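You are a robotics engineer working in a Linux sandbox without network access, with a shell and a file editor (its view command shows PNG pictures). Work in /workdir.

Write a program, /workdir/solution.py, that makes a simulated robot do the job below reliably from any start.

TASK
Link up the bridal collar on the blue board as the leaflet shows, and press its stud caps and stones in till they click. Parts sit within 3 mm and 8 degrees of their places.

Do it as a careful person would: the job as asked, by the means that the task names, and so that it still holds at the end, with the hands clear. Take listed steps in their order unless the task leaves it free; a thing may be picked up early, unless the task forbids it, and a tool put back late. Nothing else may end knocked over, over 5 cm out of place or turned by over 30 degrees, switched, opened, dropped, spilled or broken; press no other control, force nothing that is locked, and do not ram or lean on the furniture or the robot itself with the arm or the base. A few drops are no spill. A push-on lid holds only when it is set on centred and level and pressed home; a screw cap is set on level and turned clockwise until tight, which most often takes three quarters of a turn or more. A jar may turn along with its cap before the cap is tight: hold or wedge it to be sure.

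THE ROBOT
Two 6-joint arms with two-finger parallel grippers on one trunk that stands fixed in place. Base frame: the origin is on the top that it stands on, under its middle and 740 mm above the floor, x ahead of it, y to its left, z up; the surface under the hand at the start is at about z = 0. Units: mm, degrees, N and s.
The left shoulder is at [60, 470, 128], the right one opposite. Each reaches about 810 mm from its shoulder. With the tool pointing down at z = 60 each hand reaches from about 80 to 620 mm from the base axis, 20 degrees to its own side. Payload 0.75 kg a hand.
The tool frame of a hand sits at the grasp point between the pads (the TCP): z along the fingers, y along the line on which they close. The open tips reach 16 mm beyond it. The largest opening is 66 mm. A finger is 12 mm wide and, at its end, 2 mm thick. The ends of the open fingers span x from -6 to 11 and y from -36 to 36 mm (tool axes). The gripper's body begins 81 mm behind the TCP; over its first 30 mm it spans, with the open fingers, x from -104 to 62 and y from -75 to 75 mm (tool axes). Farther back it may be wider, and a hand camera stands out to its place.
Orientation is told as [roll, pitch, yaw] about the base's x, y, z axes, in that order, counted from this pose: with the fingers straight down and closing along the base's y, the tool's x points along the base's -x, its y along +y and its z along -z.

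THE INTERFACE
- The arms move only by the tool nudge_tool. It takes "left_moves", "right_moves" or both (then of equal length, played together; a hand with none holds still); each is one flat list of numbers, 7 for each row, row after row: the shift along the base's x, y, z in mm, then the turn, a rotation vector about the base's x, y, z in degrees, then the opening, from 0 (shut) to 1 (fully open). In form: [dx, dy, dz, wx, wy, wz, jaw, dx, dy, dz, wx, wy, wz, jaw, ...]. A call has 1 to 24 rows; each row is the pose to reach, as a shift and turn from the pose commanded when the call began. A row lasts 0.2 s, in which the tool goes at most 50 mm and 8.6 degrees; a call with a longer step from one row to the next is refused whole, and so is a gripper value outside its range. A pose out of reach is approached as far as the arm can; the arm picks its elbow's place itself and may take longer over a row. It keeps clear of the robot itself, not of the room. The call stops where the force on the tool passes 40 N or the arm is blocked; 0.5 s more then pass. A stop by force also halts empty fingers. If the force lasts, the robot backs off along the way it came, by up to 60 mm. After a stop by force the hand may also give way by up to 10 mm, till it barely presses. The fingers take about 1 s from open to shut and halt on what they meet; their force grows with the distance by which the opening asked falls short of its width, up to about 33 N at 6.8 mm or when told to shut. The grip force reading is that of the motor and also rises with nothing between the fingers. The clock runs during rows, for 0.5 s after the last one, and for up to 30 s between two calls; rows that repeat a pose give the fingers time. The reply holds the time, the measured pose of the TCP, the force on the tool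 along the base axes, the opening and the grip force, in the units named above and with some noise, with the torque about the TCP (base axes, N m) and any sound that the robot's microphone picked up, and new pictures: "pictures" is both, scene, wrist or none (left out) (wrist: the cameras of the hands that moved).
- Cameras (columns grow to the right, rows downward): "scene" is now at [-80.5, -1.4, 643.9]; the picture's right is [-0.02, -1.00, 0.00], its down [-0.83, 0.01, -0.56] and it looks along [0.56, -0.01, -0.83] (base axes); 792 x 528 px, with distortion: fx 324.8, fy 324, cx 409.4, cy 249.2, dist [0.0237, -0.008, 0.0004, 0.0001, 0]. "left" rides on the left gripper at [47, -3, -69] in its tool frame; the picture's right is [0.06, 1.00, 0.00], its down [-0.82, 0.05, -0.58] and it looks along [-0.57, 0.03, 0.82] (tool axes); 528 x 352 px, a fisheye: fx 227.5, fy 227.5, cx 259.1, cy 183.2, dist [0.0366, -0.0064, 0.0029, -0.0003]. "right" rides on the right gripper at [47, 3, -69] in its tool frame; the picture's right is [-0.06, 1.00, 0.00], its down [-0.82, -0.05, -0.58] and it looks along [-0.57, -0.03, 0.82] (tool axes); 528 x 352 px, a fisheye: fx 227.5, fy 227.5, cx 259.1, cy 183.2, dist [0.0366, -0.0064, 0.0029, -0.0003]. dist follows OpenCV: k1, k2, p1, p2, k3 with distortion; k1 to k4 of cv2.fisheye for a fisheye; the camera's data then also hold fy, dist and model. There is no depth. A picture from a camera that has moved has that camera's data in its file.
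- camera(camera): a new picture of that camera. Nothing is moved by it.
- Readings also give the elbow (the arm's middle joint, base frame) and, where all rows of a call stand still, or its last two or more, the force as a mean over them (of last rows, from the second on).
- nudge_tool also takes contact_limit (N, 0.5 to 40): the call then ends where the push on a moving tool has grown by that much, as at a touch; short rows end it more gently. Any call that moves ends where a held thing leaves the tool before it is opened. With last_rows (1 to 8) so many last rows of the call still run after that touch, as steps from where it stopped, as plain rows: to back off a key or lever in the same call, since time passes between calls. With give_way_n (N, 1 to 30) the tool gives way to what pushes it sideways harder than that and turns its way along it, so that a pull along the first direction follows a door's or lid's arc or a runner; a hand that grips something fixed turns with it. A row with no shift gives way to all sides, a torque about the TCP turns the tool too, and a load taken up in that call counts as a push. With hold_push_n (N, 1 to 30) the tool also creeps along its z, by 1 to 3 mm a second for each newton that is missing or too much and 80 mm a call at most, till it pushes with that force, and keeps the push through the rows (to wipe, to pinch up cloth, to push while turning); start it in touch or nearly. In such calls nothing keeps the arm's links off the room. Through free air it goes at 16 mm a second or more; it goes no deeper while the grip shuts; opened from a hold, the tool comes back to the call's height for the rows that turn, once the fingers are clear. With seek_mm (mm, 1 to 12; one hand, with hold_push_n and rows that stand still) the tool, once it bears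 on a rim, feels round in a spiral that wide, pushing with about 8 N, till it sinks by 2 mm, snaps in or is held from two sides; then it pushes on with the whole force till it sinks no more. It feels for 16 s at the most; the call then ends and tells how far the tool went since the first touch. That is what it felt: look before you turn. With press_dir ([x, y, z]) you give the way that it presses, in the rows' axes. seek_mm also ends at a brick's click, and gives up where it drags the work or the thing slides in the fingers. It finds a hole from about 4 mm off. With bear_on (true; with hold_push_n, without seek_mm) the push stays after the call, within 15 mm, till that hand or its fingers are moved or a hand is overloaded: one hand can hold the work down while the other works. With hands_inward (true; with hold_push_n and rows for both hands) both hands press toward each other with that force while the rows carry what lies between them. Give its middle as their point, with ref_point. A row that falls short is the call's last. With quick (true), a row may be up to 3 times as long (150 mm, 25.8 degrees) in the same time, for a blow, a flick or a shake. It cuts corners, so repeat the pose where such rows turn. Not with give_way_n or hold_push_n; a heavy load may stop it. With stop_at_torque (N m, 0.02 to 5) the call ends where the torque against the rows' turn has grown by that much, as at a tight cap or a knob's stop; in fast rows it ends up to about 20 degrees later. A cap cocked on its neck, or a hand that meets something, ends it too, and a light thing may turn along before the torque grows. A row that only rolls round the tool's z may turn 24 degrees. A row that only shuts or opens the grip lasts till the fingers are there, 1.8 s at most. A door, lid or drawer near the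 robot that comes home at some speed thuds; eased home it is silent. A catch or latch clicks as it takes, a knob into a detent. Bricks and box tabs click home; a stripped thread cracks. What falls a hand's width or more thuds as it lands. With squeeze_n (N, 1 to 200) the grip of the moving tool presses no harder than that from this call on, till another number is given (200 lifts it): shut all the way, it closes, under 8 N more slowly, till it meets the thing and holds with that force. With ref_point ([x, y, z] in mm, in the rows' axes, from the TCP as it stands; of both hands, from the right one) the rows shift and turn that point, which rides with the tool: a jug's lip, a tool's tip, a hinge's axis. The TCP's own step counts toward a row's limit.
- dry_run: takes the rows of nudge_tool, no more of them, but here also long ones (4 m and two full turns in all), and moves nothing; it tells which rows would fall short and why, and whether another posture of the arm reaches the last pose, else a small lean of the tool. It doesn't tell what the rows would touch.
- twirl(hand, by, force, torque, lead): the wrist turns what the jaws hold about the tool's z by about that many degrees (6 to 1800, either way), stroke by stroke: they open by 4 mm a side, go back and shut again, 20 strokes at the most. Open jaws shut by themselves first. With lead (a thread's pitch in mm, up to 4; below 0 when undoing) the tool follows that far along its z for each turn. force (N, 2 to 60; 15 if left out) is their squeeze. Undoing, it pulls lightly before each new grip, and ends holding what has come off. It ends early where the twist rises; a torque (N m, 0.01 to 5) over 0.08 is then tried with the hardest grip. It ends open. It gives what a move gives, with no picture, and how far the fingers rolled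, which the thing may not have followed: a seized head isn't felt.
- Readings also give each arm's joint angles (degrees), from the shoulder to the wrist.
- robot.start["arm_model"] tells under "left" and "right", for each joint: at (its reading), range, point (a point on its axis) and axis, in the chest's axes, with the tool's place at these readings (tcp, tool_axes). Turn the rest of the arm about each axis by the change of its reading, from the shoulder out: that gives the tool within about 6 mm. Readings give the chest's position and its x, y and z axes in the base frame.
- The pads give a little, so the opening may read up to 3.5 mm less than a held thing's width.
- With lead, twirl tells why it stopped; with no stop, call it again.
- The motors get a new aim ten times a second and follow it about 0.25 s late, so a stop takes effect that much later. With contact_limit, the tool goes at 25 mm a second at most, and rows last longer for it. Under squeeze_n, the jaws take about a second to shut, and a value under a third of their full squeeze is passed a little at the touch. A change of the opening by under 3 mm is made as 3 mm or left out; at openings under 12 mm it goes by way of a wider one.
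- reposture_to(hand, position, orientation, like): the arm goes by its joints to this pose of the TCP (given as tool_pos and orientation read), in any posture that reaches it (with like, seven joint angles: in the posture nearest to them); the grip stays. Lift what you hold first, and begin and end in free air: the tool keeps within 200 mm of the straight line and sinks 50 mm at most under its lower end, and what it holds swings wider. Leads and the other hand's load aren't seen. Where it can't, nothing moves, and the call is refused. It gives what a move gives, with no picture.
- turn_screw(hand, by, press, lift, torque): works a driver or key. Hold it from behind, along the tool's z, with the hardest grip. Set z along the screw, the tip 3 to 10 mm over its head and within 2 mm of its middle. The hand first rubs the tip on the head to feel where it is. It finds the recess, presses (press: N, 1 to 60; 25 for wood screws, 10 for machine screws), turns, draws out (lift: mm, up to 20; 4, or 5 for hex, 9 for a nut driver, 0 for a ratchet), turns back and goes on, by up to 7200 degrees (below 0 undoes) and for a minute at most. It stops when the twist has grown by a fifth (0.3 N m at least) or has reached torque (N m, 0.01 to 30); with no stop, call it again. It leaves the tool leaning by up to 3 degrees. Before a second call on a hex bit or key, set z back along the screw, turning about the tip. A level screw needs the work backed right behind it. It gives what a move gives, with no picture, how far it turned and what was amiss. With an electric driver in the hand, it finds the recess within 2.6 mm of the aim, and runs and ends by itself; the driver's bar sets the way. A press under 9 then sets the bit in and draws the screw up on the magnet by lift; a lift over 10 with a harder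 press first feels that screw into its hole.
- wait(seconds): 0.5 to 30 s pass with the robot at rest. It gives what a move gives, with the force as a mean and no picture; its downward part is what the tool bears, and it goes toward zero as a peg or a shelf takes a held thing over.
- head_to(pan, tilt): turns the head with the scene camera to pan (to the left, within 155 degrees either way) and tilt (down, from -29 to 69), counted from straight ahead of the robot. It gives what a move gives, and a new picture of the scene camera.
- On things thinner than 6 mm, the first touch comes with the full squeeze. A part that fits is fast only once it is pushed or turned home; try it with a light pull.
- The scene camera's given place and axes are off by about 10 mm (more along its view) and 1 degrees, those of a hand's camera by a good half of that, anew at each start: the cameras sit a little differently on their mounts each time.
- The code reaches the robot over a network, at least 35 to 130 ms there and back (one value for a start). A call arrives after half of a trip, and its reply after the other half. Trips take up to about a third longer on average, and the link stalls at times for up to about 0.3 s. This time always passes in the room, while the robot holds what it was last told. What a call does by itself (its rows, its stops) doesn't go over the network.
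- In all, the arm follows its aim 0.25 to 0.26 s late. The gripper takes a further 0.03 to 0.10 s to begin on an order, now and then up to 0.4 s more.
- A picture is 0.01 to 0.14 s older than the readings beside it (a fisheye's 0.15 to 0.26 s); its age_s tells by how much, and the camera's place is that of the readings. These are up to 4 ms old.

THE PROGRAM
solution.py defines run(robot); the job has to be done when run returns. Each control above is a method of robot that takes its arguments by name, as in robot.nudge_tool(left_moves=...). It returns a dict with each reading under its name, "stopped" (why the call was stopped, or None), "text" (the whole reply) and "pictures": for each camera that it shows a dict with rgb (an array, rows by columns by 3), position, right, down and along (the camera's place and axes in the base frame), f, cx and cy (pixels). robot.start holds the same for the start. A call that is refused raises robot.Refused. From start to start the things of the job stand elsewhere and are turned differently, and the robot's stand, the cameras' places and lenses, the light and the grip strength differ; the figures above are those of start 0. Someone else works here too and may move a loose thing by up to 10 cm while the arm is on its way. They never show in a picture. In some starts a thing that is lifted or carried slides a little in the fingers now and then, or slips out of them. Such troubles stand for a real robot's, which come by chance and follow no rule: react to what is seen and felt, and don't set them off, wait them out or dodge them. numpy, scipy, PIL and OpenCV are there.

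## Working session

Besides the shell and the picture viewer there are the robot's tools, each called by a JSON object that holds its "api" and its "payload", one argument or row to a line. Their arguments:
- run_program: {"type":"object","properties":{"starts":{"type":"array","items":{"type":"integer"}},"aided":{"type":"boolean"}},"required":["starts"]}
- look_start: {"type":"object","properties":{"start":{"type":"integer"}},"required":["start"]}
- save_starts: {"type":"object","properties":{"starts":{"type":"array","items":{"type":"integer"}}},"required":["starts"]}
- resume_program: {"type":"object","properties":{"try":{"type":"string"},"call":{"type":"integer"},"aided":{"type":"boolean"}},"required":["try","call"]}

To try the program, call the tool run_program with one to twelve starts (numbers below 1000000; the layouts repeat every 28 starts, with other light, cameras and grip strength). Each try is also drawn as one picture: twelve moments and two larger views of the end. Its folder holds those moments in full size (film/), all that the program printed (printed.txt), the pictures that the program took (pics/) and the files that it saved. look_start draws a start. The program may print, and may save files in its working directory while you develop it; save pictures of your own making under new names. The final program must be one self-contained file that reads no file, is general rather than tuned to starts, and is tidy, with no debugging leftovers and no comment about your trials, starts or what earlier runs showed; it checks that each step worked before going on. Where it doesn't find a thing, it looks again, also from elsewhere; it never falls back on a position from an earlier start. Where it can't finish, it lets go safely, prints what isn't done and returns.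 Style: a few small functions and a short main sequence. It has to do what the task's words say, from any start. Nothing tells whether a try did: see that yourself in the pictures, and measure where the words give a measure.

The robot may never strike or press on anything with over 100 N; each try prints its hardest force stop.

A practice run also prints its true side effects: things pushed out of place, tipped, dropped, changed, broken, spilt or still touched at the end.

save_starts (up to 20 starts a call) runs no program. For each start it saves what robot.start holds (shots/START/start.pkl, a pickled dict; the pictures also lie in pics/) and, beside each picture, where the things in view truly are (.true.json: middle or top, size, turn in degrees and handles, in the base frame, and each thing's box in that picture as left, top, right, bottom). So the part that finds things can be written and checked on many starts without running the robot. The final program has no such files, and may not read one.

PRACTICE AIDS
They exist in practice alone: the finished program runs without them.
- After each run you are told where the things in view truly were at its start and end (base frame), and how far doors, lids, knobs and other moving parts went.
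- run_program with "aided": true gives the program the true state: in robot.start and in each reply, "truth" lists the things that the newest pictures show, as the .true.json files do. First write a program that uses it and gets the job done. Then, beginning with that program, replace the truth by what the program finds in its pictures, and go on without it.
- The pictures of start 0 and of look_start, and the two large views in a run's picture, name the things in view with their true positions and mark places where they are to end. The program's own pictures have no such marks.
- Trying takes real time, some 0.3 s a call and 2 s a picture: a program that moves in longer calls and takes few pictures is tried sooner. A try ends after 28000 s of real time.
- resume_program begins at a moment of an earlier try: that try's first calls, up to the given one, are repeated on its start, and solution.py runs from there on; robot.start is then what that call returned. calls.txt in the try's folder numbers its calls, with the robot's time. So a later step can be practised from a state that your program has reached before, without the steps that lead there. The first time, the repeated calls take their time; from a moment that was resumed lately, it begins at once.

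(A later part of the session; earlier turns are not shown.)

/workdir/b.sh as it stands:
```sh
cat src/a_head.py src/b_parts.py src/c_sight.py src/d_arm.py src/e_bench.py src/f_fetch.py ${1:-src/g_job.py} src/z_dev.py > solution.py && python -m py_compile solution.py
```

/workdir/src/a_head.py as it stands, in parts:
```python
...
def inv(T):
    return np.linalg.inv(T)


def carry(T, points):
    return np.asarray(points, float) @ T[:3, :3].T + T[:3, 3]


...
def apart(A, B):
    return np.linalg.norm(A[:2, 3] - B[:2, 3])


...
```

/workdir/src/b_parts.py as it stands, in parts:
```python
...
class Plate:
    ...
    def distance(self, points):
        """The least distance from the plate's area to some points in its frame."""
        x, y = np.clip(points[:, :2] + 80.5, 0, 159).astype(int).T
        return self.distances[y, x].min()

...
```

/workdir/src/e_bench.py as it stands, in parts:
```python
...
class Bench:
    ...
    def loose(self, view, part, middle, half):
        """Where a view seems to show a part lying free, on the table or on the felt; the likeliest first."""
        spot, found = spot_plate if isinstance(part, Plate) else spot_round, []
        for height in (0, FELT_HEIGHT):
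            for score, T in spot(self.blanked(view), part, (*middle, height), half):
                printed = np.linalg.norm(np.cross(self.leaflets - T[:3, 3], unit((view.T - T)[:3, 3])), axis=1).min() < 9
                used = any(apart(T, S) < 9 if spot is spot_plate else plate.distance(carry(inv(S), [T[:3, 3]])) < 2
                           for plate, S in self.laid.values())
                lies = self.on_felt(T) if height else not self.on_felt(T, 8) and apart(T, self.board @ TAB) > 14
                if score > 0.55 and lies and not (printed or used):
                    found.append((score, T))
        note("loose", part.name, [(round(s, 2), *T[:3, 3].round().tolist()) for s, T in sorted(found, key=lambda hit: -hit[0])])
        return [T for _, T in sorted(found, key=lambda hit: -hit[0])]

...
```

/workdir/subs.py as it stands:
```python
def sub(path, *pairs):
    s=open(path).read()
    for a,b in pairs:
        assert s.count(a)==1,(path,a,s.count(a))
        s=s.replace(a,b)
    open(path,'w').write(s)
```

```bash
cd /workdir && python - <<'EOF'
from subs import sub
sub('src/e_bench.py',("""                used = any(apart(T, S) < 9 if spot is spot_plate else plate.distance(carry(inv(S), [T[:3, 3]])) < 2
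                           for plate, S in self.laid.values())
""","""                used = any(plate.distance(carry(inv(S), [T[:3, 3]])) < 2
                           for plate, S in self.laid.values() if plate is part or spot is spot_round)
"""))
EOF
sh b.sh && timeout 550 python t_plan.py 0 28 2>&1 | tail -30
```

```text
5 board [260.   8.] relays 2 min (2, 'press in a white stone on the pendant', 'left', array([86.,  3., 24.])) qmax [ 98.  52. 148.  22. 107. 165.] cpu 15
     red stone [ 553. -317.    0.] right 21.1 lean 28 relay
6 board [312. -46.] relays 3 min (1, 'press in a blue stone on the left end', 'left', array([ 126., -109.,   70.])) qmax [ 84.  52. 151.  35. 108.  94.] cpu 17
7 board [303. -34.] relays 3 min (11, 'press in a stud cap on the right end', 'right', array([ 428., -197.,   11.])) qmax [ 78.  50. 153.   8. 105. 158.] cpu 12
8 board [291. -91.] relays 2 min (2, 'lay the pendant', 'right', array([120., 114.,  70.])) qmax [ 85.  52. 158.  16. 105. 155.] cpu 11
9 board [256. -17.] relays 2 min (3, 'press in a blue stone on the right end', 'right', array([ 474., -266.,   15.])) qmax [ 86.  53. 157.  10. 105. 137.] cpu 9
10 board [204. -62.] relays 1 min (4, 'press in a blue stone on the left end', 'right', array([ 361., -232.,   20.])) qmax [110.  54. 153.  12. 110. 165.] cpu 6
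11 board [325. -67.] relays 4 min (9, 'press in a stud cap on the pendant', 'right', array([ 490., -364.,   70.])) qmax [ 80.  52. 152.  24. 109. 109.] cpu 12
12 board [296. -80.] relays 1 min (8, 'press in a white stone on the pendant', 'right', array([ 452., -131.,   16.])) qmax [ 87.  52. 139.  22. 110. 125.] cpu 9
     white stone [382.  87.   0.] left 22.1 lean 0 direct
     green stone [ 70. -35.   0.] right 19.2 lean 28 relay
13 board [262. -25.] relays 4 min (0, 'press in a white stone on the pendant', 'left', array([382.,  87.,  15.])) qmax [ 84.  52. 152.  39. 105. 135.] cpu 15
14 board [263.  14.] relays 3 min (7, 'press in a stud cap on the pendant', 'right', array([105.,  -4.,  22.])) qmax [ 94.  52. 150.  25. 105. 166.] cpu 12
15 board [256. -31.] relays 3 min (7, 'press in a green stone on the left link', 'right', array([ 407., -181.,   16.])) qmax [ 90.  46. 151.  19. 105. 147.] cpu 10
16 board [298. -85.] relays 3 min (5, 'press in a stud cap on the pendant', 'right', array([ 446., -230.,    5.])) qmax [ 92.  46. 155.   9. 105. 144.] cpu 7
17 board [300. -28.] relays 3 min (5, 'press in a blue stone on the right end', 'right', array([ 443., -198.,    7.])) qmax [ 89.  53. 149.  16. 108. 144.] cpu 10
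18 board [ 309. -101.] relays 2 min (6, 'press in a green stone on the left link', 'right', array([ 454., -132.,    6.])) qmax [100.  52. 153.   9. 111. 135.] cpu 8
19 board [259. -38.] relays 2 min (6, 'press in a stud cap on the right end', 'right', array([ 405., -206.,    5.])) qmax [106.  53. 152.  25. 107. 161.] cpu 13
20 board [249.   9.] relays 2 min (5, 'press in a blue stone on the left end', 'left', array([392.,  99.,   7.])) qmax [ 93.  49. 151.  11. 105. 156.] cpu 12
     stud cap [ 527. -362.    0.] right 19.4 lean 35 relay
21 board [283. -73.] relays 4 min (6, 'lay the right link', 'left', array([ 34., 115.,  70.])) qmax [106.  55. 158.  40. 105. 150.] cpu 14
22 board [294. -75.] relays 3 min (12, 'press in a stud cap on the pendant', 'right', array([ 420., -266.,    4.])) qmax [ 82.  46. 152.   0. 107. 117.] cpu 11
     blue stone [ 100. -367.    0.] right 25.4 lean 35 relay
23 board [262. -38.] relays 3 min (4, 'press in a stud cap on the pendant', 'right', array([403., -96.,   4.])) qmax [102.  44. 144.  11. 111. 165.] cpu 9
24 board [ 272. -127.] relays 3 min (9, 'lay the left end', 'left', array([456.,  99.,   4.])) qmax [ 92.  50. 156.   1. 105. 162.] cpu 8
25 board [257.   6.] relays 3 min (6, 'press in a blue stone on the right end', 'right', array([ 393., -111.,    6.])) qmax [ 99.  45. 154.  12. 108. 135.] cpu 10
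26 board [ 288. -174.] relays 1 min (5, 'press in a green stone on the right link', 'right', array([ 431., -344.,    6.])) qmax [ 91.  52. 154.  25. 105. 165.] cpu 10
     left end plate [455.  68.   0.] left 17.0 lean 20 relay
     white stone [ 526. -475.    0.] right 19.1 lean 28 relay
27 board [ 302. -194.] relays 3 min (2, 'press in a white stone on the pendant', 'right', array([ 526., -475.,   17.])) qmax [ 81.  49. 157.  33. 105. 163.] cpu 16
```

{"api": "run_program", "payload": {
  "starts": [46,11,47,48,49,50,51,52,53,54,55,56]
}}

```text
start 46: the program ran to its end; ended at 737 s after 499 calls; force stops 0; side effects: none; picture: runs/033_start46/film.png
truly, at the start (base frame, mm): long pendant plate middle [95.0, 97.0, 6.0], turned 50.0 degrees; left end plate middle [484.0, 272.0, 5.0], turned -9.0 degrees; right end plate middle [338.0, 164.0, 5.0], turned -93.0 degrees; link plate middle [203.0, 238.0, 4.0], turned 153.0 degrees; link plate middle [216.0, 128.0, 4.0], turned -145.0 degrees; stud cap middle [149.0, -13.0, 6.0], turned -136.0 degrees; stud cap middle [82.0, -130.0, 6.0], turned -95.0 degrees; stud cap middle [36.0, -335.0, 6.0], turned 180.0 degrees; stud cap middle [307.0, -246.0, 6.0], turned 91.0 degrees; red cabochon middle [448.0, -299.0, 8.0], turned -15.0 degrees; white cabochon middle [311.0, -291.0, 7.0], turned 77.0 degrees; white cabochon middle [293.0, -442.0, 7.0], turned 61.0 degrees; green cabochon middle [148.0, -123.0, 8.0], turned 118.0 degrees; green cabochon middle [454.0, -132.0, 8.0], turned 108.0 degrees; blue cabochon middle [177.0, -281.0, 8.0], turned 61.0 degrees; blue cabochon middle [324.0, -401.0, 8.0], turned -78.0 degrees
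truly, at the end (base frame, mm): long pendant plate middle [247.0, -80.0, 22.0], turned -90.0 degrees; left end plate middle [341.0, 16.0, 21.0], turned -156.0 degrees; right end plate middle [341.0, -176.0, 21.0], turned -25.0 degrees; link plate middle [280.0, -136.0, 20.0], turned -59.0 degrees; link plate middle [280.0, -24.0, 20.0], turned -120.0 degrees; stud cap middle [278.0, -54.0, 26.0], turned -137.0 degrees; stud cap middle [278.0, -107.0, 26.0], turned -51.0 degrees; stud cap middle [305.0, -151.0, 26.0], turned 140.0 degrees; stud cap middle [304.0, -8.0, 26.0], turned 99.0 degrees; red cabochon middle [272.0, -80.0, 26.0], turned 74.0 degrees; white cabochon middle [245.0, -80.0, 25.0], turned 46.0 degrees; white cabochon middle [222.0, -80.0, 25.0], turned 75.0 degrees; green cabochon middle [284.0, -133.0, 26.0], turned 149.0 degrees; green cabochon middle [284.0, -27.0, 26.0], turned -27.0 degrees; blue cabochon middle [326.0, -170.0, 26.0], turned 110.0 degrees; blue cabochon middle [325.0, 10.0, 26.0], turned -25.0 degrees
[482] REPLY t=714.7 ['the right tool went since the first touch: [0.2, 0.5, -0.9]', 'heard: snap', 'stopped in row 2 (right hand): it sank and bears again, or is held from two sides; the commanded pose is now the measured one']
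The collar is done.
cpu 39.1

start 11: the program ran to its end; ended at 800 s after 490 calls; force stops 0; side effects: none; picture: runs/033_start11/film.png
truly, at the start (base frame, mm): long pendant plate middle [244.0, 137.0, 6.0], turned -71.0 degrees; left end plate middle [491.0, 269.0, 5.0], turned -63.0 degrees; right end plate middle [365.0, 165.0, 5.0], turned -62.0 degrees; link plate middle [179.0, 325.0, 4.0], turned -179.0 degrees; link plate middle [243.0, 253.0, 4.0], turned 3.0 degrees; stud cap middle [424.0, -336.0, 6.0], turned 1.0 degrees; stud cap middle [592.0, -364.0, 6.0], turned 108.0 degrees; stud cap middle [264.0, -319.0, 6.0], turned -80.0 degrees; stud cap middle [351.0, -279.0, 6.0], turned 29.0 degrees; red cabochon middle [401.0, -266.0, 8.0], turned -15.0 degrees; white cabochon middle [302.0, -288.0, 7.0], turned -119.0 degrees; white cabochon middle [447.0, -394.0, 7.0], turned 38.0 degrees; green cabochon middle [515.0, -333.0, 8.0], turned -64.0 degrees; green cabochon middle [153.0, 70.0, 8.0], turned 115.0 degrees; blue cabochon middle [120.0, -342.0, 8.0], turned -162.0 degrees; blue cabochon middle [404.0, -396.0, 8.0], turned 154.0 degrees
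truly, at the end (base frame, mm): long pendant plate middle [247.0, -80.0, 22.0], turned -89.0 degrees; left end plate middle [341.0, 17.0, 21.0], turned -156.0 degrees; right end plate middle [341.0, -177.0, 21.0], turned -26.0 degrees; link plate middle [281.0, -135.0, 20.0], turned -58.0 degrees; link plate middle [279.0, -24.0, 20.0], turned -121.0 degrees; stud cap middle [305.0, -151.0, 26.0], turned 156.0 degrees; stud cap middle [304.0, -8.0, 26.0], turned -106.0 degrees; stud cap middle [277.0, -53.0, 26.0], turned -48.0 degrees; stud cap middle [278.0, -106.0, 26.0], turned 105.0 degrees; red cabochon middle [272.0, -79.0, 26.0], turned -149.0 degrees; white cabochon middle [245.0, -80.0, 25.0], turned -147.0 degrees; white cabochon middle [222.0, -80.0, 25.0], turned 54.0 degrees; green cabochon middle [283.0, -26.0, 26.0], turned 86.0 degrees; green cabochon middle [285.0, -133.0, 26.0], turned 147.0 degrees; blue cabochon middle [326.0, -170.0, 26.0], turned 127.0 degrees; blue cabochon middle [325.0, 10.0, 26.0], turned -167.0 degrees
The collar is done.
cpu 40.6

start 47: the program ran to its end; ended at 801 s after 529 calls; force stops 0; side effects: none; picture: runs/033_start47/film.png
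truly, at the start (base frame, mm): long pendant plate middle [216.0, 160.0, 6.0], turned 118.0 degrees; left end plate middle [450.0, 264.0, 5.0], turned 149.0 degrees; right end plate middle [322.0, 217.0, 5.0], turned -84.0 degrees; link plate middle [95.0, 254.0, 4.0], turned -95.0 degrees; link plate middle [183.0, 273.0, 4.0], turned -7.0 degrees; stud cap middle [438.0, -298.0, 6.0], turned -73.0 degrees; stud cap middle [101.0, 3.0, 6.0], turned -168.0 degrees; stud cap middle [405.0, -206.0, 6.0], turned -119.0 degrees; stud cap middle [393.0, -349.0, 6.0], turned -106.0 degrees; red cabochon middle [120.0, -260.0, 8.0], turned 122.0 degrees; white cabochon middle [10.0, -301.0, 7.0], turned 139.0 degrees; white cabochon middle [248.0, -451.0, 7.0], turned -155.0 degrees; green cabochon middle [361.0, -205.0, 8.0], turned -131.0 degrees; green cabochon middle [82.0, -115.0, 8.0], turned -111.0 degrees; blue cabochon middle [234.0, -241.0, 8.0], turned -128.0 degrees; blue cabochon middle [419.0, -139.0, 8.0], turned -178.0 degrees
truly, at the end (base frame, mm): long pendant plate middle [135.0, -47.0, 22.0], turned 131.0 degrees; left end plate middle [133.0, -181.0, 17.0], turned 95.0 degrees; right end plate middle [23.0, -60.0, 6.0], turned -115.0 degrees; link plate middle [77.0, -24.0, 12.0], turned 156.0 degrees; link plate middle [139.0, -114.0, 19.0], turned 83.0 degrees; stud cap middle [122.0, -139.0, 21.0], turned -142.0 degrees; stud cap middle [128.0, -87.0, 24.0], turned -75.0 degrees; stud cap middle [94.0, -47.0, 20.0], turned -167.0 degrees; stud cap middle [48.0, -25.0, 14.0], turned -144.0 degrees; red cabochon middle [120.0, -260.0, 8.0], turned 122.0 degrees; white cabochon middle [135.0, -46.0, 27.0], turned -166.0 degrees; white cabochon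 middle [153.0, -30.0, 29.0], turned 88.0 degrees; green cabochon middle [337.0, -248.0, 8.0], turned -41.0 degrees; green cabochon middle [58.0, -121.0, 8.0], turned -52.0 degrees; blue cabochon middle [205.0, -246.0, 8.0], turned -48.0 degrees; blue cabochon middle [422.0, -165.0, 8.0], turned -148.0 degrees
[325] REPLY t=513.0 ['the right tool went since the first touch: [-1.1, -2.9, -3.1]', 'stopped in row 2 (right hand): it sank and bears again, or is held from two sides; the commanded pose is now the measured one']
[354] REPLY t=548.8 ['heard: pop']
[364] TROUBLE the white stone has slid in the fingers
[409] TAKE OFF white stone [175.84 -31.03  25.  ] 1.5
[428] TROUBLE the white stone has not clicked in
[441] TROUBLE the white stone is no longer there
[452] RIGHTING white stone right 57.51646056699157 90.0 90.0
[460] TROUBLE the white stone is no longer there
[489] REPLY t=741.1 ['stopped in row 5 (right hand): the held thing left the tool; the commanded pose is now the measured one']
[489] TROUBLE the right arm was stopped: stopped in row 5 (right hand): the held thing left the tool; the commanded pose is now the measured one
[496] TAKE OFF white stone [216.84 -31.03  25.  ] 1.5
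[503] TROUBLE the white stone is not in the fingers
[509] TAKE OFF white stone [217.84 -31.03  25.  ] 1.5
[514] TROUBLE the white stone is not in the fingers
[520] TAKE OFF white stone [217.84 -31.03  25.  ] 1.5
[524] TROUBLE the white stone is not in the fingers
Not done: press in a white stone on the pendant; press in a red stone on the pendant; press in a blue stone on the right end; press in a blue stone on the left end; press in a green stone on the right link; press in a green stone on the left link
cpu 41.4

start 48: the program ran to its end; ended at 814 s after 519 calls; force stops 0; side effects: none; picture: runs/033_start48/film.png
truly, at the start (base frame, mm): long pendant plate middle [227.0, 224.0, 6.0], turned -91.0 degrees; left end plate middle [435.0, 401.0, 5.0], turned -71.0 degrees; right end plate middle [360.0, 223.0, 5.0], turned -108.0 degrees; link plate middle [50.0, 216.0, 4.0], turned 90.0 degrees; link plate middle [182.0, 376.0, 4.0], turned 4.0 degrees; stud cap middle [351.0, -196.0, 6.0], turned 89.0 degrees; stud cap middle [223.0, -131.0, 6.0], turned 53.0 degrees; stud cap middle [303.0, -145.0, 6.0], turned 129.0 degrees; stud cap middle [65.0, -158.0, 6.0], turned -74.0 degrees; red cabochon middle [294.0, -201.0, 8.0], turned -50.0 degrees; white cabochon middle [375.0, -164.0, 7.0], turned 143.0 degrees; white cabochon middle [401.0, -403.0, 7.0], turned -99.0 degrees; green cabochon middle [143.0, -235.0, 8.0], turned -97.0 degrees; green cabochon middle [54.0, -271.0, 8.0], turned 14.0 degrees; blue cabochon middle [94.0, -86.0, 8.0], turned -151.0 degrees; blue cabochon middle [392.0, 99.0, 8.0], turned 110.0 degrees
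truly, at the end (base frame, mm): long pendant plate middle [197.0, 20.0, 22.0], turned -91.0 degrees; left end plate middle [291.0, 117.0, 21.0], turned -151.0 degrees; right end plate middle [291.0, -76.0, 21.0], turned -23.0 degrees; link plate middle [229.0, -37.0, 20.0], turned -60.0 degrees; link plate middle [232.0, 76.0, 20.0], turned -123.0 degrees; stud cap middle [257.0, 90.0, 26.0], turned 161.0 degrees; stud cap middle [254.0, -53.0, 26.0], turned -149.0 degrees; stud cap middle [227.0, -7.0, 26.0], turned 173.0 degrees; stud cap middle [228.0, 46.0, 26.0], turned -104.0 degrees; red cabochon middle [222.0, 20.0, 26.0], turned -142.0 degrees; white cabochon middle [172.0, 20.0, 25.0], turned -143.0 degrees; white cabochon middle [195.0, 20.0, 25.0], turned -100.0 degrees; green cabochon middle [236.0, 73.0, 26.0], turned -148.0 degrees; green cabochon middle [233.0, -34.0, 26.0], turned 29.0 degrees; blue cabochon middle [275.0, -70.0, 26.0], turned -114.0 degrees; blue cabochon middle [276.0, 110.0, 26.0], turned -92.0 degrees
[140] REPLY t=223.5 ['stopped in row 12 (left hand): the held thing left the tool; the commanded pose is now the measured one']
[140] TROUBLE the left arm was stopped: stopped in row 12 (left hand): the held thing left the tool; the commanded pose is now the measured one
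[409] TROUBLE the blue stone is no longer there
[438] REPLY t=694.1 ['the left tool went since the first touch: [-0.2, 0.0, -1.5]', 'heard: snap', 'stopped in row 2 (left hand): it sank and bears again, or is held from two sides; the commanded pose is now the measured one']
The collar is done.
cpu 40.3

start 49: the program ran to its end; ended at 844 s after 554 calls; force stops 0; side effects: none; picture: runs/033_start49/film.png
truly, at the start (base frame, mm): long pendant plate middle [275.0, 128.0, 6.0], turned 75.0 degrees; left end plate middle [583.0, 170.0, 5.0], turned 49.0 degrees; right end plate middle [394.0, 138.0, 5.0], turned -95.0 degrees; link plate middle [37.0, 111.0, 4.0], turned 29.0 degrees; link plate middle [114.0, -44.0, 4.0], turned 124.0 degrees; stud cap middle [356.0, -412.0, 6.0], turned 162.0 degrees; stud cap middle [240.0, -391.0, 6.0], turned 132.0 degrees; stud cap middle [527.0, -362.0, 6.0], turned 147.0 degrees; stud cap middle [353.0, -456.0, 6.0], turned 32.0 degrees; red cabochon middle [332.0, -241.0, 8.0], turned -84.0 degrees; white cabochon middle [347.0, -497.0, 7.0], turned -116.0 degrees; white cabochon middle [200.0, -390.0, 7.0], turned 80.0 degrees; green cabochon middle [507.0, -414.0, 8.0], turned 165.0 degrees; green cabochon middle [329.0, -312.0, 8.0], turned 137.0 degrees; blue cabochon middle [256.0, -329.0, 8.0], turned 75.0 degrees; blue cabochon middle [20.0, -332.0, 8.0], turned 82.0 degrees
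truly, at the end (base frame, mm): long pendant plate middle [246.0, -80.0, 22.0], turned -90.0 degrees; left end plate middle [341.0, 17.0, 21.0], turned -152.0 degrees; right end plate middle [341.0, -177.0, 21.0], turned -26.0 degrees; link plate middle [281.0, -25.0, 20.0], turned -123.0 degrees; link plate middle [280.0, -135.0, 20.0], turned -59.0 degrees; stud cap middle [305.0, -151.0, 26.0], turned -148.0 degrees; stud cap middle [277.0, -54.0, 26.0], turned 178.0 degrees; stud cap middle [306.0, -10.0, 26.0], turned -64.0 degrees; stud cap middle [277.0, -107.0, 26.0], turned 124.0 degrees; red cabochon middle [271.0, -80.0, 26.0], turned 142.0 degrees; white cabochon middle [221.0, -80.0, 25.0], turned -100.0 degrees; white cabochon middle [244.0, -80.0, 25.0], turned 51.0 degrees; green cabochon middle [285.0, -28.0, 26.0], turned -141.0 degrees; green cabochon middle [284.0, -133.0, 26.0], turned -146.0 degrees; blue cabochon middle [326.0, 9.0, 26.0], turned 104.0 degrees; blue cabochon middle [326.0, -170.0, 26.0], turned 68.0 degrees
[418] REPLY t=642.7 ['the right tool went since the first touch: [0.4, -0.1, -2.6]', 'stopped in row 2 (right hand): it sank and bears again, or is held from two sides; the commanded pose is now the measured one']
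[453] REPLY t=701.8 ['the right tool went since the first touch: [1.4, 3.0, -4.6]', 'stopped in row 2 (right hand): it sank and bears again, or is held from two sides; the commanded pose is now the measured one']
[516] REPLY t=787.2 ['the right tool went since the first touch: [-0.3, -0.2, -4.0]', 'heard: snap', 'stopped in row 2 (right hand): it sank and bears again, or is held from two sides; the commanded pose is now the measured one']
The collar is done.
cpu 42.5

start 50: the program ran to its end; ended at 894 s after 598 calls; force stops 0; side effects: none; picture: runs/033_start50/film.png
truly, at the start (base frame, mm): long pendant plate middle [323.0, 111.0, 6.0], turned -98.0 degrees; left end plate middle [439.0, 250.0, 5.0], turned -87.0 degrees; right end plate middle [319.0, 215.0, 5.0], turned 179.0 degrees; link plate middle [94.0, 265.0, 4.0], turned 18.0 degrees; link plate middle [150.0, 148.0, 4.0], turned 157.0 degrees; stud cap middle [420.0, -266.0, 6.0], turned 50.0 degrees; stud cap middle [420.0, -413.0, 6.0], turned -173.0 degrees; stud cap middle [263.0, -285.0, 6.0], turned -139.0 degrees; stud cap middle [154.0, -70.0, 6.0], turned -129.0 degrees; red cabochon middle [345.0, -287.0, 8.0], turned -174.0 degrees; white cabochon middle [120.0, -286.0, 7.0], turned 106.0 degrees; white cabochon middle [335.0, -403.0, 7.0], turned 46.0 degrees; green cabochon middle [246.0, -466.0, 8.0], turned -41.0 degrees; green cabochon middle [199.0, -454.0, 8.0], turned -163.0 degrees; blue cabochon middle [347.0, -240.0, 8.0], turned 31.0 degrees; blue cabochon middle [203.0, -254.0, 8.0], turned -30.0 degrees
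truly, at the end (base frame, mm): long pendant plate middle [246.0, -80.0, 22.0], turned -91.0 degrees; left end plate middle [341.0, 16.0, 21.0], turned -156.0 degrees; right end plate middle [341.0, -176.0, 21.0], turned -24.0 degrees; link plate middle [279.0, -25.0, 20.0], turned -119.0 degrees; link plate middle [279.0, -136.0, 20.0], turned -59.0 degrees; stud cap middle [304.0, -153.0, 26.0], turned 10.0 degrees; stud cap middle [304.0, -8.0, 26.0], turned -129.0 degrees; stud cap middle [277.0, -107.0, 26.0], turned 100.0 degrees; stud cap middle [278.0, -54.0, 27.0], turned 65.0 degrees; red cabochon middle [271.0, -81.0, 26.0], turned -159.0 degrees; white cabochon middle [221.0, -80.0, 25.0], turned 44.0 degrees; white cabochon middle [244.0, -80.0, 25.0], turned 29.0 degrees; green cabochon middle [284.0, -27.0, 26.0], turned 18.0 degrees; green cabochon middle [283.0, -134.0, 26.0], turned -56.0 degrees; blue cabochon middle [325.0, 10.0, 26.0], turned 26.0 degrees; blue cabochon middle [325.0, -170.0, 26.0], turned 23.0 degrees
[117] REPLY t=186.4 ['stopped in row 10 (right hand): the held thing left the tool; the commanded pose is now the measured one']
[117] TROUBLE the right arm was stopped: stopped in row 10 (right hand): the held thing left the tool; the commanded pose is now the measured one
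[179] REPLY t=272.9 ['stopped in row 6 (left hand): the held thing left the tool; the commanded pose is now the measured one']
[179] TROUBLE the left arm was stopped: stopped in row 6 (left hand): the held thing left the tool; the commanded pose is now the measured one
[267] REPLY t=423.5 ['the left tool went since the first touch: [-2.0, 3.3, -4.9]', 'stopped in row 2 (left hand): it sank and bears again, or is held from two sides; the commanded pose is now the measured one']
[525] REPLY t=796.9 ['the right tool went since the first touch: [-2.8, -0.8, -3.6]']
[551] TROUBLE the green stone has slid in the fingers
The collar is done.
cpu 44.4

start 51: the program ran to its end; ended at 831 s after 524 calls; force stops 0; side effects: none; picture: runs/033_start51/film.png
truly, at the start (base frame, mm): long pendant plate middle [273.0, 167.0, 6.0], turned 88.0 degrees; left end plate middle [449.0, 272.0, 5.0], turned -128.0 degrees; right end plate middle [-14.0, 147.0, 5.0], turned -178.0 degrees; link plate middle [103.0, 211.0, 4.0], turned -13.0 degrees; link plate middle [316.0, 278.0, 4.0], turned -86.0 degrees; stud cap middle [176.0, -185.0, 6.0], turned 163.0 degrees; stud cap middle [403.0, -96.0, 6.0], turned -48.0 degrees; stud cap middle [254.0, -230.0, 6.0], turned 85.0 degrees; stud cap middle [329.0, -399.0, 6.0], turned 53.0 degrees; red cabochon middle [400.0, -151.0, 8.0], turned -39.0 degrees; white cabochon middle [15.0, -205.0, 7.0], turned -93.0 degrees; white cabochon middle [267.0, -366.0, 7.0], turned -96.0 degrees; green cabochon middle [162.0, -243.0, 8.0], turned 173.0 degrees; green cabochon middle [432.0, -329.0, 8.0], turned -45.0 degrees; blue cabochon middle [100.0, -367.0, 8.0], turned 145.0 degrees; blue cabochon middle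 [362.0, 146.0, 8.0], turned 12.0 degrees
truly, at the end (base frame, mm): long pendant plate middle [196.0, -30.0, 22.0], turned -90.0 degrees; left end plate middle [291.0, 66.0, 21.0], turned -156.0 degrees; right end plate middle [291.0, -126.0, 21.0], turned -23.0 degrees; link plate middle [229.0, -86.0, 20.0], turned -60.0 degrees; link plate middle [229.0, 26.0, 20.0], turned -121.0 degrees; stud cap middle [227.0, -3.0, 26.0], turned 162.0 degrees; stud cap middle [254.0, -103.0, 26.0], turned 3.0 degrees; stud cap middle [227.0, -56.0, 26.0], turned -51.0 degrees; stud cap middle [254.0, 42.0, 26.0], turned 91.0 degrees; red cabochon middle [221.0, -30.0, 26.0], turned 96.0 degrees; white cabochon middle [171.0, -30.0, 25.0], turned 178.0 degrees; white cabochon middle [194.0, -30.0, 25.0], turned -110.0 degrees; green cabochon middle [234.0, -83.0, 26.0], turned -144.0 degrees; green cabochon middle [233.0, 23.0, 26.0], turned 42.0 degrees; blue cabochon middle [275.0, -120.0, 26.0], turned 77.0 degrees; blue cabochon middle [275.0, 60.0, 26.0], turned -11.0 degrees
[73] TROUBLE the right end plate is no longer there
[158] REPLY t=283.5 ['stopped in row 4 (left hand): the held thing left the tool; the commanded pose is now the measured one']
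[158] TROUBLE the left arm was stopped: stopped in row 4 (left hand): the held thing left the tool; the commanded pose is now the measured one
[398] REPLY t=653.5 ["right hand out of reach, approached as far as the arm can: row 3 (row 3: the arm would meet the robot's body; short by 6.0 mm and 0.0 degrees)"]
[400] REPLY t=655.2 ["right hand out of reach, approached as far as the arm can: row 1 (row 1: the arm would meet the robot's body; short by 3.0 mm and 0.0 degrees)"]
[432] REPLY t=700.3 ['the right tool went since the first touch: [0.0, -1.0, -5.1]', 'heard: snap', 'stopped in row 2 (right hand): it sank and bears again, or is held from two sides; the commanded pose is now the measured one']
The collar is done.
cpu 44.8

start 52: the program ran to its end; ended at 772 s after 506 calls; force stops 0; side effects: none; picture: runs/033_start52/film.png
truly, at the start (base frame, mm): long pendant plate middle [139.0, 54.0, 6.0], turned -45.0 degrees; left end plate middle [461.0, 114.0, 5.0], turned -109.0 degrees; right end plate middle [346.0, 88.0, 5.0], turned -79.0 degrees; link plate middle [106.0, 179.0, 4.0], turned 87.0 degrees; link plate middle [214.0, 183.0, 4.0], turned -66.0 degrees; stud cap middle [398.0, -116.0, 6.0], turned -117.0 degrees; stud cap middle [184.0, -379.0, 6.0], turned 124.0 degrees; stud cap middle [302.0, -488.0, 6.0], turned 138.0 degrees; stud cap middle [190.0, -471.0, 6.0], turned -100.0 degrees; red cabochon middle [406.0, -238.0, 8.0], turned -54.0 degrees; white cabochon middle [399.0, -179.0, 7.0], turned -29.0 degrees; white cabochon middle [258.0, -570.0, 7.0], turned 4.0 degrees; green cabochon middle [283.0, -437.0, 8.0], turned 143.0 degrees; green cabochon middle [51.0, -251.0, 8.0], turned -121.0 degrees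; blue cabochon middle [306.0, -343.0, 8.0], turned 62.0 degrees; blue cabochon middle [112.0, -164.0, 8.0], turned 7.0 degrees
truly, at the end (base frame, mm): long pendant plate middle [197.0, -130.0, 22.0], turned -90.0 degrees; left end plate middle [291.0, -33.0, 21.0], turned -153.0 degrees; right end plate middle [291.0, -228.0, 21.0], turned -28.0 degrees; link plate middle [231.0, -186.0, 20.0], turned -57.0 degrees; link plate middle [232.0, -74.0, 20.0], turned -123.0 degrees; stud cap middle [256.0, -59.0, 26.0], turned 135.0 degrees; stud cap middle [227.0, -104.0, 26.0], turned 153.0 degrees; stud cap middle [256.0, -201.0, 26.0], turned -158.0 degrees; stud cap middle [228.0, -156.0, 27.0], turned 4.0 degrees; red cabochon middle [222.0, -130.0, 26.0], turned 171.0 degrees; white cabochon middle [195.0, -130.0, 25.0], turned 75.0 degrees; white cabochon middle [172.0, -130.0, 25.0], turned 50.0 degrees; green cabochon middle [236.0, -77.0, 26.0], turned -159.0 degrees; green cabochon middle [235.0, -183.0, 26.0], turned -103.0 degrees; blue cabochon middle [276.0, -40.0, 26.0], turned 103.0 degrees; blue cabochon middle [276.0, -220.0, 26.0], turned -59.0 degrees
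[179] TROUBLE the link plate is no longer there
[331] TROUBLE the hand does not get to the white stone
The collar is done.
cpu 41.9

start 53: the program ran to its end; ended at 728 s after 494 calls; force stops 0; side effects: none; picture: runs/033_start53/film.png
truly, at the start (base frame, mm): long pendant plate middle [177.0, 211.0, 6.0], turned -79.0 degrees; left end plate middle [450.0, 348.0, 5.0], turned -70.0 degrees; right end plate middle [331.0, 251.0, 5.0], turned -95.0 degrees; link plate middle [10.0, 188.0, 4.0], turned -65.0 degrees; link plate middle [225.0, 342.0, 4.0], turned -82.0 degrees; stud cap middle [163.0, -257.0, 6.0], turned -9.0 degrees; stud cap middle [305.0, -314.0, 6.0], turned -55.0 degrees; stud cap middle [139.0, -163.0, 6.0], turned 16.0 degrees; stud cap middle [93.0, -247.0, 6.0], turned 101.0 degrees; red cabochon middle [374.0, -243.0, 8.0], turned 92.0 degrees; white cabochon middle [180.0, -200.0, 7.0], turned -22.0 degrees; white cabochon middle [209.0, -391.0, 7.0], turned 178.0 degrees; green cabochon middle [279.0, -213.0, 8.0], turned -93.0 degrees; green cabochon middle [98.0, 55.0, 8.0], turned -89.0 degrees; blue cabochon middle [393.0, -111.0, 8.0], turned 63.0 degrees; blue cabochon middle [372.0, -308.0, 8.0], turned 48.0 degrees
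truly, at the end (base frame, mm): long pendant plate middle [197.0, 20.0, 22.0], turned -90.0 degrees; left end plate middle [291.0, 117.0, 21.0], turned -154.0 degrees; right end plate middle [291.0, -78.0, 21.0], turned -27.0 degrees; link plate middle [231.0, -36.0, 20.0], turned -58.0 degrees; link plate middle [231.0, 76.0, 20.0], turned -122.0 degrees; stud cap middle [228.0, -6.0, 26.0], turned 37.0 degrees; stud cap middle [256.0, 92.0, 26.0], turned -27.0 degrees; stud cap middle [228.0, 47.0, 26.0], turned 18.0 degrees; stud cap middle [256.0, -52.0, 26.0], turned 92.0 degrees; red cabochon middle [222.0, 21.0, 26.0], turned 47.0 degrees; white cabochon middle [195.0, 20.0, 25.0], turned -81.0 degrees; white cabochon middle [172.0, 20.0, 25.0], turned 164.0 degrees; green cabochon middle [235.0, 74.0, 26.0], turned -79.0 degrees; green cabochon middle [235.0, -33.0, 26.0], turned -11.0 degrees; blue cabochon middle [276.0, -71.0, 26.0], turned 82.0 degrees; blue cabochon middle [276.0, 110.0, 26.0], turned 46.0 degrees
The collar is done.
cpu 40.3

start 54: the program ran to its end; ended at 1231 s after 663 calls; force stops 0; side effects: none; picture: runs/033_start54/film.png
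truly, at the start (base frame, mm): long pendant plate middle [50.0, -118.0, 6.0], turned 8.0 degrees; left end plate middle [435.0, 5.0, 5.0], turned -103.0 degrees; right end plate middle [306.0, 44.0, 5.0], turned 160.0 degrees; link plate middle [187.0, 93.0, 4.0], turned -94.0 degrees; link plate middle [335.0, 166.0, 4.0], turned -165.0 degrees; stud cap middle [141.0, -170.0, 6.0], turned -43.0 degrees; stud cap middle [129.0, -216.0, 6.0], turned -20.0 degrees; stud cap middle [381.0, -348.0, 6.0], turned -62.0 degrees; stud cap middle [424.0, -388.0, 6.0], turned 92.0 degrees; red cabochon middle [370.0, -524.0, 8.0], turned 32.0 degrees; white cabochon middle [354.0, -28.0, 7.0], turned -25.0 degrees; white cabochon middle [451.0, -247.0, 7.0], turned 99.0 degrees; green cabochon middle [431.0, -344.0, 8.0], turned 72.0 degrees; green cabochon middle [115.0, -352.0, 8.0], turned 66.0 degrees; blue cabochon middle [265.0, -556.0, 8.0], turned -132.0 degrees; blue cabochon middle [455.0, -467.0, 8.0], turned 161.0 degrees
truly, at the end (base frame, mm): long pendant plate middle [247.0, -180.0, 22.0], turned -90.0 degrees; left end plate middle [341.0, -84.0, 21.0], turned -154.0 degrees; right end plate middle [341.0, -277.0, 21.0], turned -24.0 degrees; link plate middle [281.0, -236.0, 20.0], turned -59.0 degrees; link plate middle [281.0, -124.0, 20.0], turned -123.0 degrees; stud cap middle [277.0, -207.0, 26.0], turned -14.0 degrees; stud cap middle [277.0, -154.0, 26.0], turned -50.0 degrees; stud cap middle [305.0, -252.0, 26.0], turned -41.0 degrees; stud cap middle [305.0, -109.0, 26.0], turned 60.0 degrees; red cabochon middle [370.0, -524.0, 8.0], turned 32.0 degrees; white cabochon middle [245.0, -180.0, 25.0], turned -100.0 degrees; white cabochon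 middle [451.0, -247.0, 7.0], turned 99.0 degrees; green cabochon middle [431.0, -344.0, 8.0], turned 72.0 degrees; green cabochon middle [115.0, -352.0, 8.0], turned 66.0 degrees; blue cabochon middle [265.0, -556.0, 8.0], turned -132.0 degrees; blue cabochon middle [455.0, -467.0, 8.0], turned 161.0 degrees
[156] TROUBLE the link plate is no longer there
[241] REPLY t=405.6 ['the right tool went since the first touch: [-2.4, 0.9, -8.0]', 'heard: snap', 'stopped in row 2 (right hand): it sank and bears again, or is held from two sides; the commanded pose is now the measured one']
[377] TROUBLE the white stone was not found
[422] TROUBLE the white stone was not found
[461] TROUBLE the white stone was not found
[501] TROUBLE the white stone was not found
[540] TROUBLE the white stone was not found
[580] TROUBLE the white stone was not found
[620] TROUBLE the white stone was not found
[660] TROUBLE the white stone was not found
Not done: press in a white stone on the pendant; press in a red stone on the pendant; press in a blue stone on the right end; press in a blue stone on the left end; press in a green stone on the right link; press in a green stone on the left link
cpu 48.1

start 55: the program ran to its end; ended at 816 s after 513 calls; force stops 0; side effects: none; picture: runs/033_start55/film.png
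truly, at the start (base frame, mm): long pendant plate middle [136.0, -12.0, 6.0], turned -158.0 degrees; left end plate middle [446.0, 84.0, 5.0], turned -87.0 degrees; right end plate middle [269.0, 10.0, 5.0], turned -70.0 degrees; link plate middle [267.0, 151.0, 4.0], turned -72.0 degrees; link plate middle [356.0, 90.0, 4.0], turned 89.0 degrees; stud cap middle [120.0, -291.0, 6.0], turned -49.0 degrees; stud cap middle [207.0, -432.0, 6.0], turned -75.0 degrees; stud cap middle [431.0, -630.0, 6.0], turned 45.0 degrees; stud cap middle [253.0, -358.0, 6.0], turned -6.0 degrees; red cabochon middle [157.0, -370.0, 8.0], turned 161.0 degrees; white cabochon middle [457.0, -496.0, 7.0], turned -69.0 degrees; white cabochon middle [526.0, -475.0, 7.0], turned 107.0 degrees; green cabochon middle [361.0, -453.0, 8.0], turned -83.0 degrees; green cabochon middle [291.0, -390.0, 8.0], turned -172.0 degrees; blue cabochon middle [411.0, -504.0, 8.0], turned -116.0 degrees; brooch leaflet middle [587.0, 520.0, 133.0], turned -90.0 degrees
truly, at the end (base frame, mm): long pendant plate middle [246.0, -181.0, 22.0], turned -91.0 degrees; left end plate middle [341.0, -84.0, 21.0], turned -153.0 degrees; right end plate middle [341.0, -276.0, 21.0], turned -23.0 degrees; link plate middle [279.0, -237.0, 20.0], turned -59.0 degrees; link plate middle [281.0, -126.0, 20.0], turned -123.0 degrees; stud cap middle [277.0, -155.0, 26.0], turned -49.0 degrees; stud cap middle [277.0, -207.0, 26.0], turned 0.0 degrees; stud cap middle [306.0, -110.0, 26.0], turned 117.0 degrees; stud cap middle [304.0, -253.0, 26.0], turned 1.0 degrees; red cabochon middle [271.0, -181.0, 26.0], turned 70.0 degrees; white cabochon middle [244.0, -180.0, 25.0], turned -59.0 degrees; white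 cabochon middle [221.0, -180.0, 25.0], turned 80.0 degrees; green cabochon middle [285.0, -128.0, 26.0], turned -23.0 degrees; green cabochon middle [283.0, -234.0, 26.0], turned -78.0 degrees; blue cabochon middle [326.0, -91.0, 26.0], turned -161.0 degrees; blue cabochon middle [325.0, -270.0, 26.0], turned -109.0 degrees
[471] REPLY t=755.1 ['the right tool went since the first touch: [-3.3, -0.2, -3.3]']
The collar is done.
cpu 42.9

start 56: the program ran to its end; ended at 900 s after 592 calls; force stops 0; side effects: none; picture: runs/033_start56/film.png
truly, at the start (base frame, mm): long pendant plate middle [220.0, 161.0, 6.0], turned -8.0 degrees; left end plate middle [481.0, 202.0, 5.0], turned 61.0 degrees; right end plate middle [356.0, 208.0, 5.0], turned 154.0 degrees; link plate middle [93.0, 319.0, 4.0], turned -83.0 degrees; link plate middle [241.0, 264.0, 4.0], turned 164.0 degrees; stud cap middle [221.0, -292.0, 6.0], turned 108.0 degrees; stud cap middle [291.0, -280.0, 6.0], turned -92.0 degrees; stud cap middle [344.0, -232.0, 6.0], turned -148.0 degrees; stud cap middle [71.0, -118.0, 6.0], turned -78.0 degrees; red cabochon middle [186.0, -356.0, 8.0], turned 99.0 degrees; white cabochon middle [133.0, -304.0, 7.0], turned 113.0 degrees; white cabochon middle [281.0, -170.0, 7.0], turned -87.0 degrees; green cabochon middle [186.0, -197.0, 8.0], turned -143.0 degrees; green cabochon middle [314.0, -352.0, 8.0], turned 77.0 degrees; blue cabochon middle [325.0, -196.0, 8.0], turned -92.0 degrees; blue cabochon middle [293.0, 133.0, 8.0], turned -110.0 degrees
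truly, at the end (base frame, mm): long pendant plate middle [198.0, -30.0, 22.0], turned -89.0 degrees; left end plate middle [292.0, 66.0, 21.0], turned -154.0 degrees; right end plate middle [291.0, -127.0, 21.0], turned -26.0 degrees; link plate middle [231.0, -86.0, 20.0], turned -59.0 degrees; link plate middle [231.0, 25.0, 20.0], turned -122.0 degrees; stud cap middle [256.0, -102.0, 26.0], turned 126.0 degrees; stud cap middle [229.0, -56.0, 26.0], turned -32.0 degrees; stud cap middle [256.0, 41.0, 27.0], turned -48.0 degrees; stud cap middle [228.0, -3.0, 26.0], turned -62.0 degrees; red cabochon middle [223.0, -30.0, 26.0], turned 100.0 degrees; white cabochon middle [173.0, -31.0, 25.0], turned 53.0 degrees; white cabochon middle [196.0, -30.0, 25.0], turned 19.0 degrees; green cabochon middle [235.0, 23.0, 26.0], turned -130.0 degrees; green cabochon middle [235.0, -83.0, 26.0], turned 151.0 degrees; blue cabochon middle [277.0, 60.0, 26.0], turned -96.0 degrees; blue cabochon middle [276.0, -121.0, 26.0], turned -75.0 degrees
[142] REPLY t=237.0 ['the left tool went since the first touch: [-3.1, 1.7, -3.7]']
[443] TROUBLE the blue stone has slid in the fingers
[526] REPLY t=794.1 ['the left tool went since the first touch: [-0.9, -4.9, -3.6]']
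[554] REPLY t=847.5 ['the right tool went since the first touch: [-0.9, -0.6, 0.1]']
The collar is done.
cpu 44.0
```

```bash
cd /workdir && sed -n '/^\[31[0-9]\]/,/^\[430\]/p' runs/033_start47/notes.txt | cut -c1-200 | grep -v "refresh\|plan "
```

```text
[311] measure white stone [  13.69 -301.76    0.      0.      0.      0.  ] 1.0 0.0
[313] at grasp [ 0.84 -0.62  0.62 -0.08 -0.02 -0.13]
[314] in hand white stone [ 0.09  0.05  0.04 -0.   -0.   -0.  ] 1.0 11.0
[321] in hand white stone [-0.03 -0.05  0.03  0.   -0.   -0.  ] 1.0 11.0
[323] land [0. 0.] [ 0.99  1.44  4.74  0.07 -0.22  0.11] [ 1.6  0.3 13.6]
[324] land [0. 0.] [ 1.1   1.43  4.34  0.07 -0.23  0.21] [ 0.4 -4.5 10.2]
[325] REPLY t=513.0 ['the right tool went since the first touch: [-1.1, -2.9, -3.1]', 'stopped in row 2 (right hand): it sank and bears again, or is held from two sides; the commanded pose is now the 
[325] land [0. 0.] [ 0.31 -1.16  1.4   1.17 -0.27  0.12] [-0.8 -1.9 -0.8]
[333] bear 4 [-0.06  0.31  1.99  0.13  0.03  0.03] [-0.3  1.8 10.4] False
[334]   t=523.1 ['heard: snap']
[334] bear 11 [-0.75 -0.09  0.99  0.12  0.02  0.02] [ 0.2  1.7 17.8] True
[337] loose white stone [(np.float32(1.01), 253.0, -456.0, 0.0)]
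[339] loose white stone [(np.float32(0.79), 252.0, -452.0, 0.0)]
[339] measure white stone [ 252.96 -452.8     0.      0.      0.      0.  ] 1.0 0.0
[343] measure white stone [ 253.44 -452.37    0.      0.      0.      0.  ] 1.0 0.0
[350] at grasp [-0.35  0.27  1.64 -0.14 -0.01 -0.14]
[351] in hand white stone [ 0.49 -0.02  0.03  0.   -0.    0.  ] 1.0 11.2
[354] REPLY t=548.8 ['heard: pop']
[360] in hand white stone [-1.34  0.16 -0.02 -0.    0.   -0.  ] 0.52 11.2
[364] in hand white stone [-1.61  0.1  -0.02  0.   -0.    0.  ] 0.96 11.2
[364] TROUBLE the white stone has slid in the fingers
[377] stray [(array([228., -60.,  25.]), np.float32(0.43)), (array([228., -12.,  25.]), np.float32(0.34)), (array([180., -31.,  25.]), np.float32(0.29))]
[379] loose white stone [(np.float32(0.9), 249.0, -450.0, 0.0)]
[381] loose white stone [(np.float32(0.99), 250.0, -450.0, 0.0)]
[381] posture white stone 0 58.78 58.78 0.07
[381] measure white stone [ 250.28 -451.36    0.      0.      0.      0.  ] 1.0 0.0
[385] measure white stone [ 250.31 -451.4     0.      0.      0.      0.  ] 1.0 0.0
[387] at grasp [ 0.93 -0.01  0.79  0.14 -0.22  0.24]
[388] in hand white stone [ 0.32  0.05  0.02 -0.   -0.    0.  ] 1.0 11.0
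[396] in hand white stone [ 0.06 -0.02  0.    0.   -0.   -0.  ] 0.7 11.0
[398] land [0. 0.] [ 0.3   0.15  3.73  0.3  -0.34  0.08] [2.5 1.4 3.9]
[402] bear 4 [-0.77 -0.07  1.85  0.08 -0.03 -0.07] [ 0.3  1.5 10.1] False
[403] bear 11 [-0.31  0.23  1.62  0.19 -0.2   0.02] [ 0.6  0.3 14.9] False
[404]   t=608.4 ['heard: snap']
[404] bear 16 [-0.97 -0.61  1.13 -0.01 -0.09  0.03] [ 0.2  3.2 20. ] False
[405] bear 21 [-0.96 -0.61  1.03 -0.01 -0.09  0.03] [ 0.3  4.1 24.8] False
[406] bear 26 [-0.94 -0.57  1.03  0.13 -0.12  0.02] [ 1.3  5.6 30.3] False
[409] stray [(array([176., -31.,  25.]), np.float32(0.93)), (array([229., -60.,  25.]), np.float32(0.39)), (array([227., -13.,  25.]), np.float32(0.32))]
[409] TAKE OFF white stone [175.84 -31.03  25.  ] 1.5
[417] at grasp [ 1.59  0.55  1.2   0.16 -0.09 -0.25]
[418] in hand white stone [-0.33 -0.05 -0.02  0.   -0.    0.  ] 0.76 14.8
[428] TROUBLE the white stone has not clicked in
[434] stray [(array([284., -12.,  25.]), np.float32(1.0)), (array([284., -11.,  25.]), np.float32(1.0)), (array([275.,  58.,  25.]), np.float32(1.0))]
[436] loose white stone [(np.float32(1.09), 198.0, -116.0, 16.0)]
[438] loose white stone [(np.float32(1.54), 195.0, -120.0, 16.0)]
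[438] posture white stone 0 58.86 58.86 0.05
[438] measure white stone [ 198.4  -118.94   16.      0.      0.      0.  ] 1.0 0.0
[441] measure white stone [ 196.01 -120.72   16.      0.      0.      0.  ] 0.32 0.0
[441] TROUBLE the white stone is no longer there
[448] stray [(array([284., -12.,  25.]), np.float32(1.0)), (array([283., -10.,  25.]), np.float32(1.0)), (array([284., -11.,  25.]), np.float32(1.0))]
[450] loose white stone [(np.float32(1.07), 191.0, -114.0, 16.0)]
[452] loose white stone [(np.float32(0.88), 190.0, -113.0, 16.0)]
[452] posture white stone 90 8.19 17.99 0.02
[452] measure white stone [ 194.2  -117.93   22.5   -89.63   53.42   89.63] 0.73 90.0
[452] RIGHTING white stone right 57.52 90.0 90.0
[460] measure white stone [ 193.85 -117.91   22.5   -89.     54.01   89.  ] 0.48 90.0
[460] TROUBLE the white stone is no longer there
[466] stray [(array([283., -11.,  25.]), np.float32(1.0)), (array([284., -12.,  25.]), np.float32(1.0)), (array([284., -11.,  25.]), np.float32(1.0))]
[468] loose white stone [(np.float32(1.14), 192.0, -113.0, 16.0)]
[470] loose white stone [(np.float32(1.35), 191.0, -115.0, 16.0)]
[470] posture white stone 0 59.4 59.4 0.01
[470] measure white stone [ 193.05 -115.68   16.      0.      0.      0.  ] 1.0 0.0
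[474] measure white stone [ 189.39 -116.81   16.      0.      0.      0.  ] 0.95 0.0
[476] at grasp [-0.9  -1.02  0.06 -0.13 -0.05  0.15]
[477] in hand white stone [ 0.03 -0.    0.01 -0.    0.    0.  ] 0.91 15.0
[481] in hand white stone [-0.3   0.03 -0.01  0.    0.   -0.  ] 0.08 10.6
[484] in hand white stone [-1.73  0.29 -0.03  0.   -0.    0.  ] 0.38 10.4
[488] land [0. 0.] [ 3.63  1.43  9.02  0.6  -0.51  0.18] [ 3.2  0.1 15.1]
[489] REPLY t=741.1 ['stopped in row 5 (right hand): the held thing left the tool; the commanded pose is now the measured one']
[489] TROUBLE the right arm was stopped: stopped in row 5 (right hand): the held thing left the tool; the commanded pose is now the measured one
[496] stray [(array([216., -31.,  25.]), np.float32(1.0)), (array([217., -31.,  25.]), np.float32(1.0)), (array([218., -31.,  25.]), np.float32(1.0))]
[496] TAKE OFF white stone [216.84 -31.03  25.  ] 1.5
[502] at grasp [ 0.42 -0.33 -1.46 -0.18  0.02 -0.03]
[503] TROUBLE the white stone is not in the fingers
[509] stray [(array([217., -31.,  25.]), np.float32(1.0)), (array([218., -31.,  25.]), np.float32(1.0)), (array([ 275., -119.,   25.]), np.float32(1.0))]
[509] TAKE OFF white stone [217.84 -31.03  25.  ] 1.5
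[513] at grasp [-0.57 -0.07  0.31  0.09  0.07  0.13]
[514] TROUBLE the white stone is not in the fingers
[520] stray [(array([217., -31.,  25.]), np.float32(1.0)), (array([219., -31.,  25.]), np.float32(1.0)), (array([218., -31.,  25.]), np.float32(1.0))]
[520] TAKE OFF white stone [217.84 -31.03  25.  ] 1.5
[523] at grasp [ 0.79  0.65  3.77  0.43 -0.3   0.13]
[524] TROUBLE the white stone is not in the fingers
```

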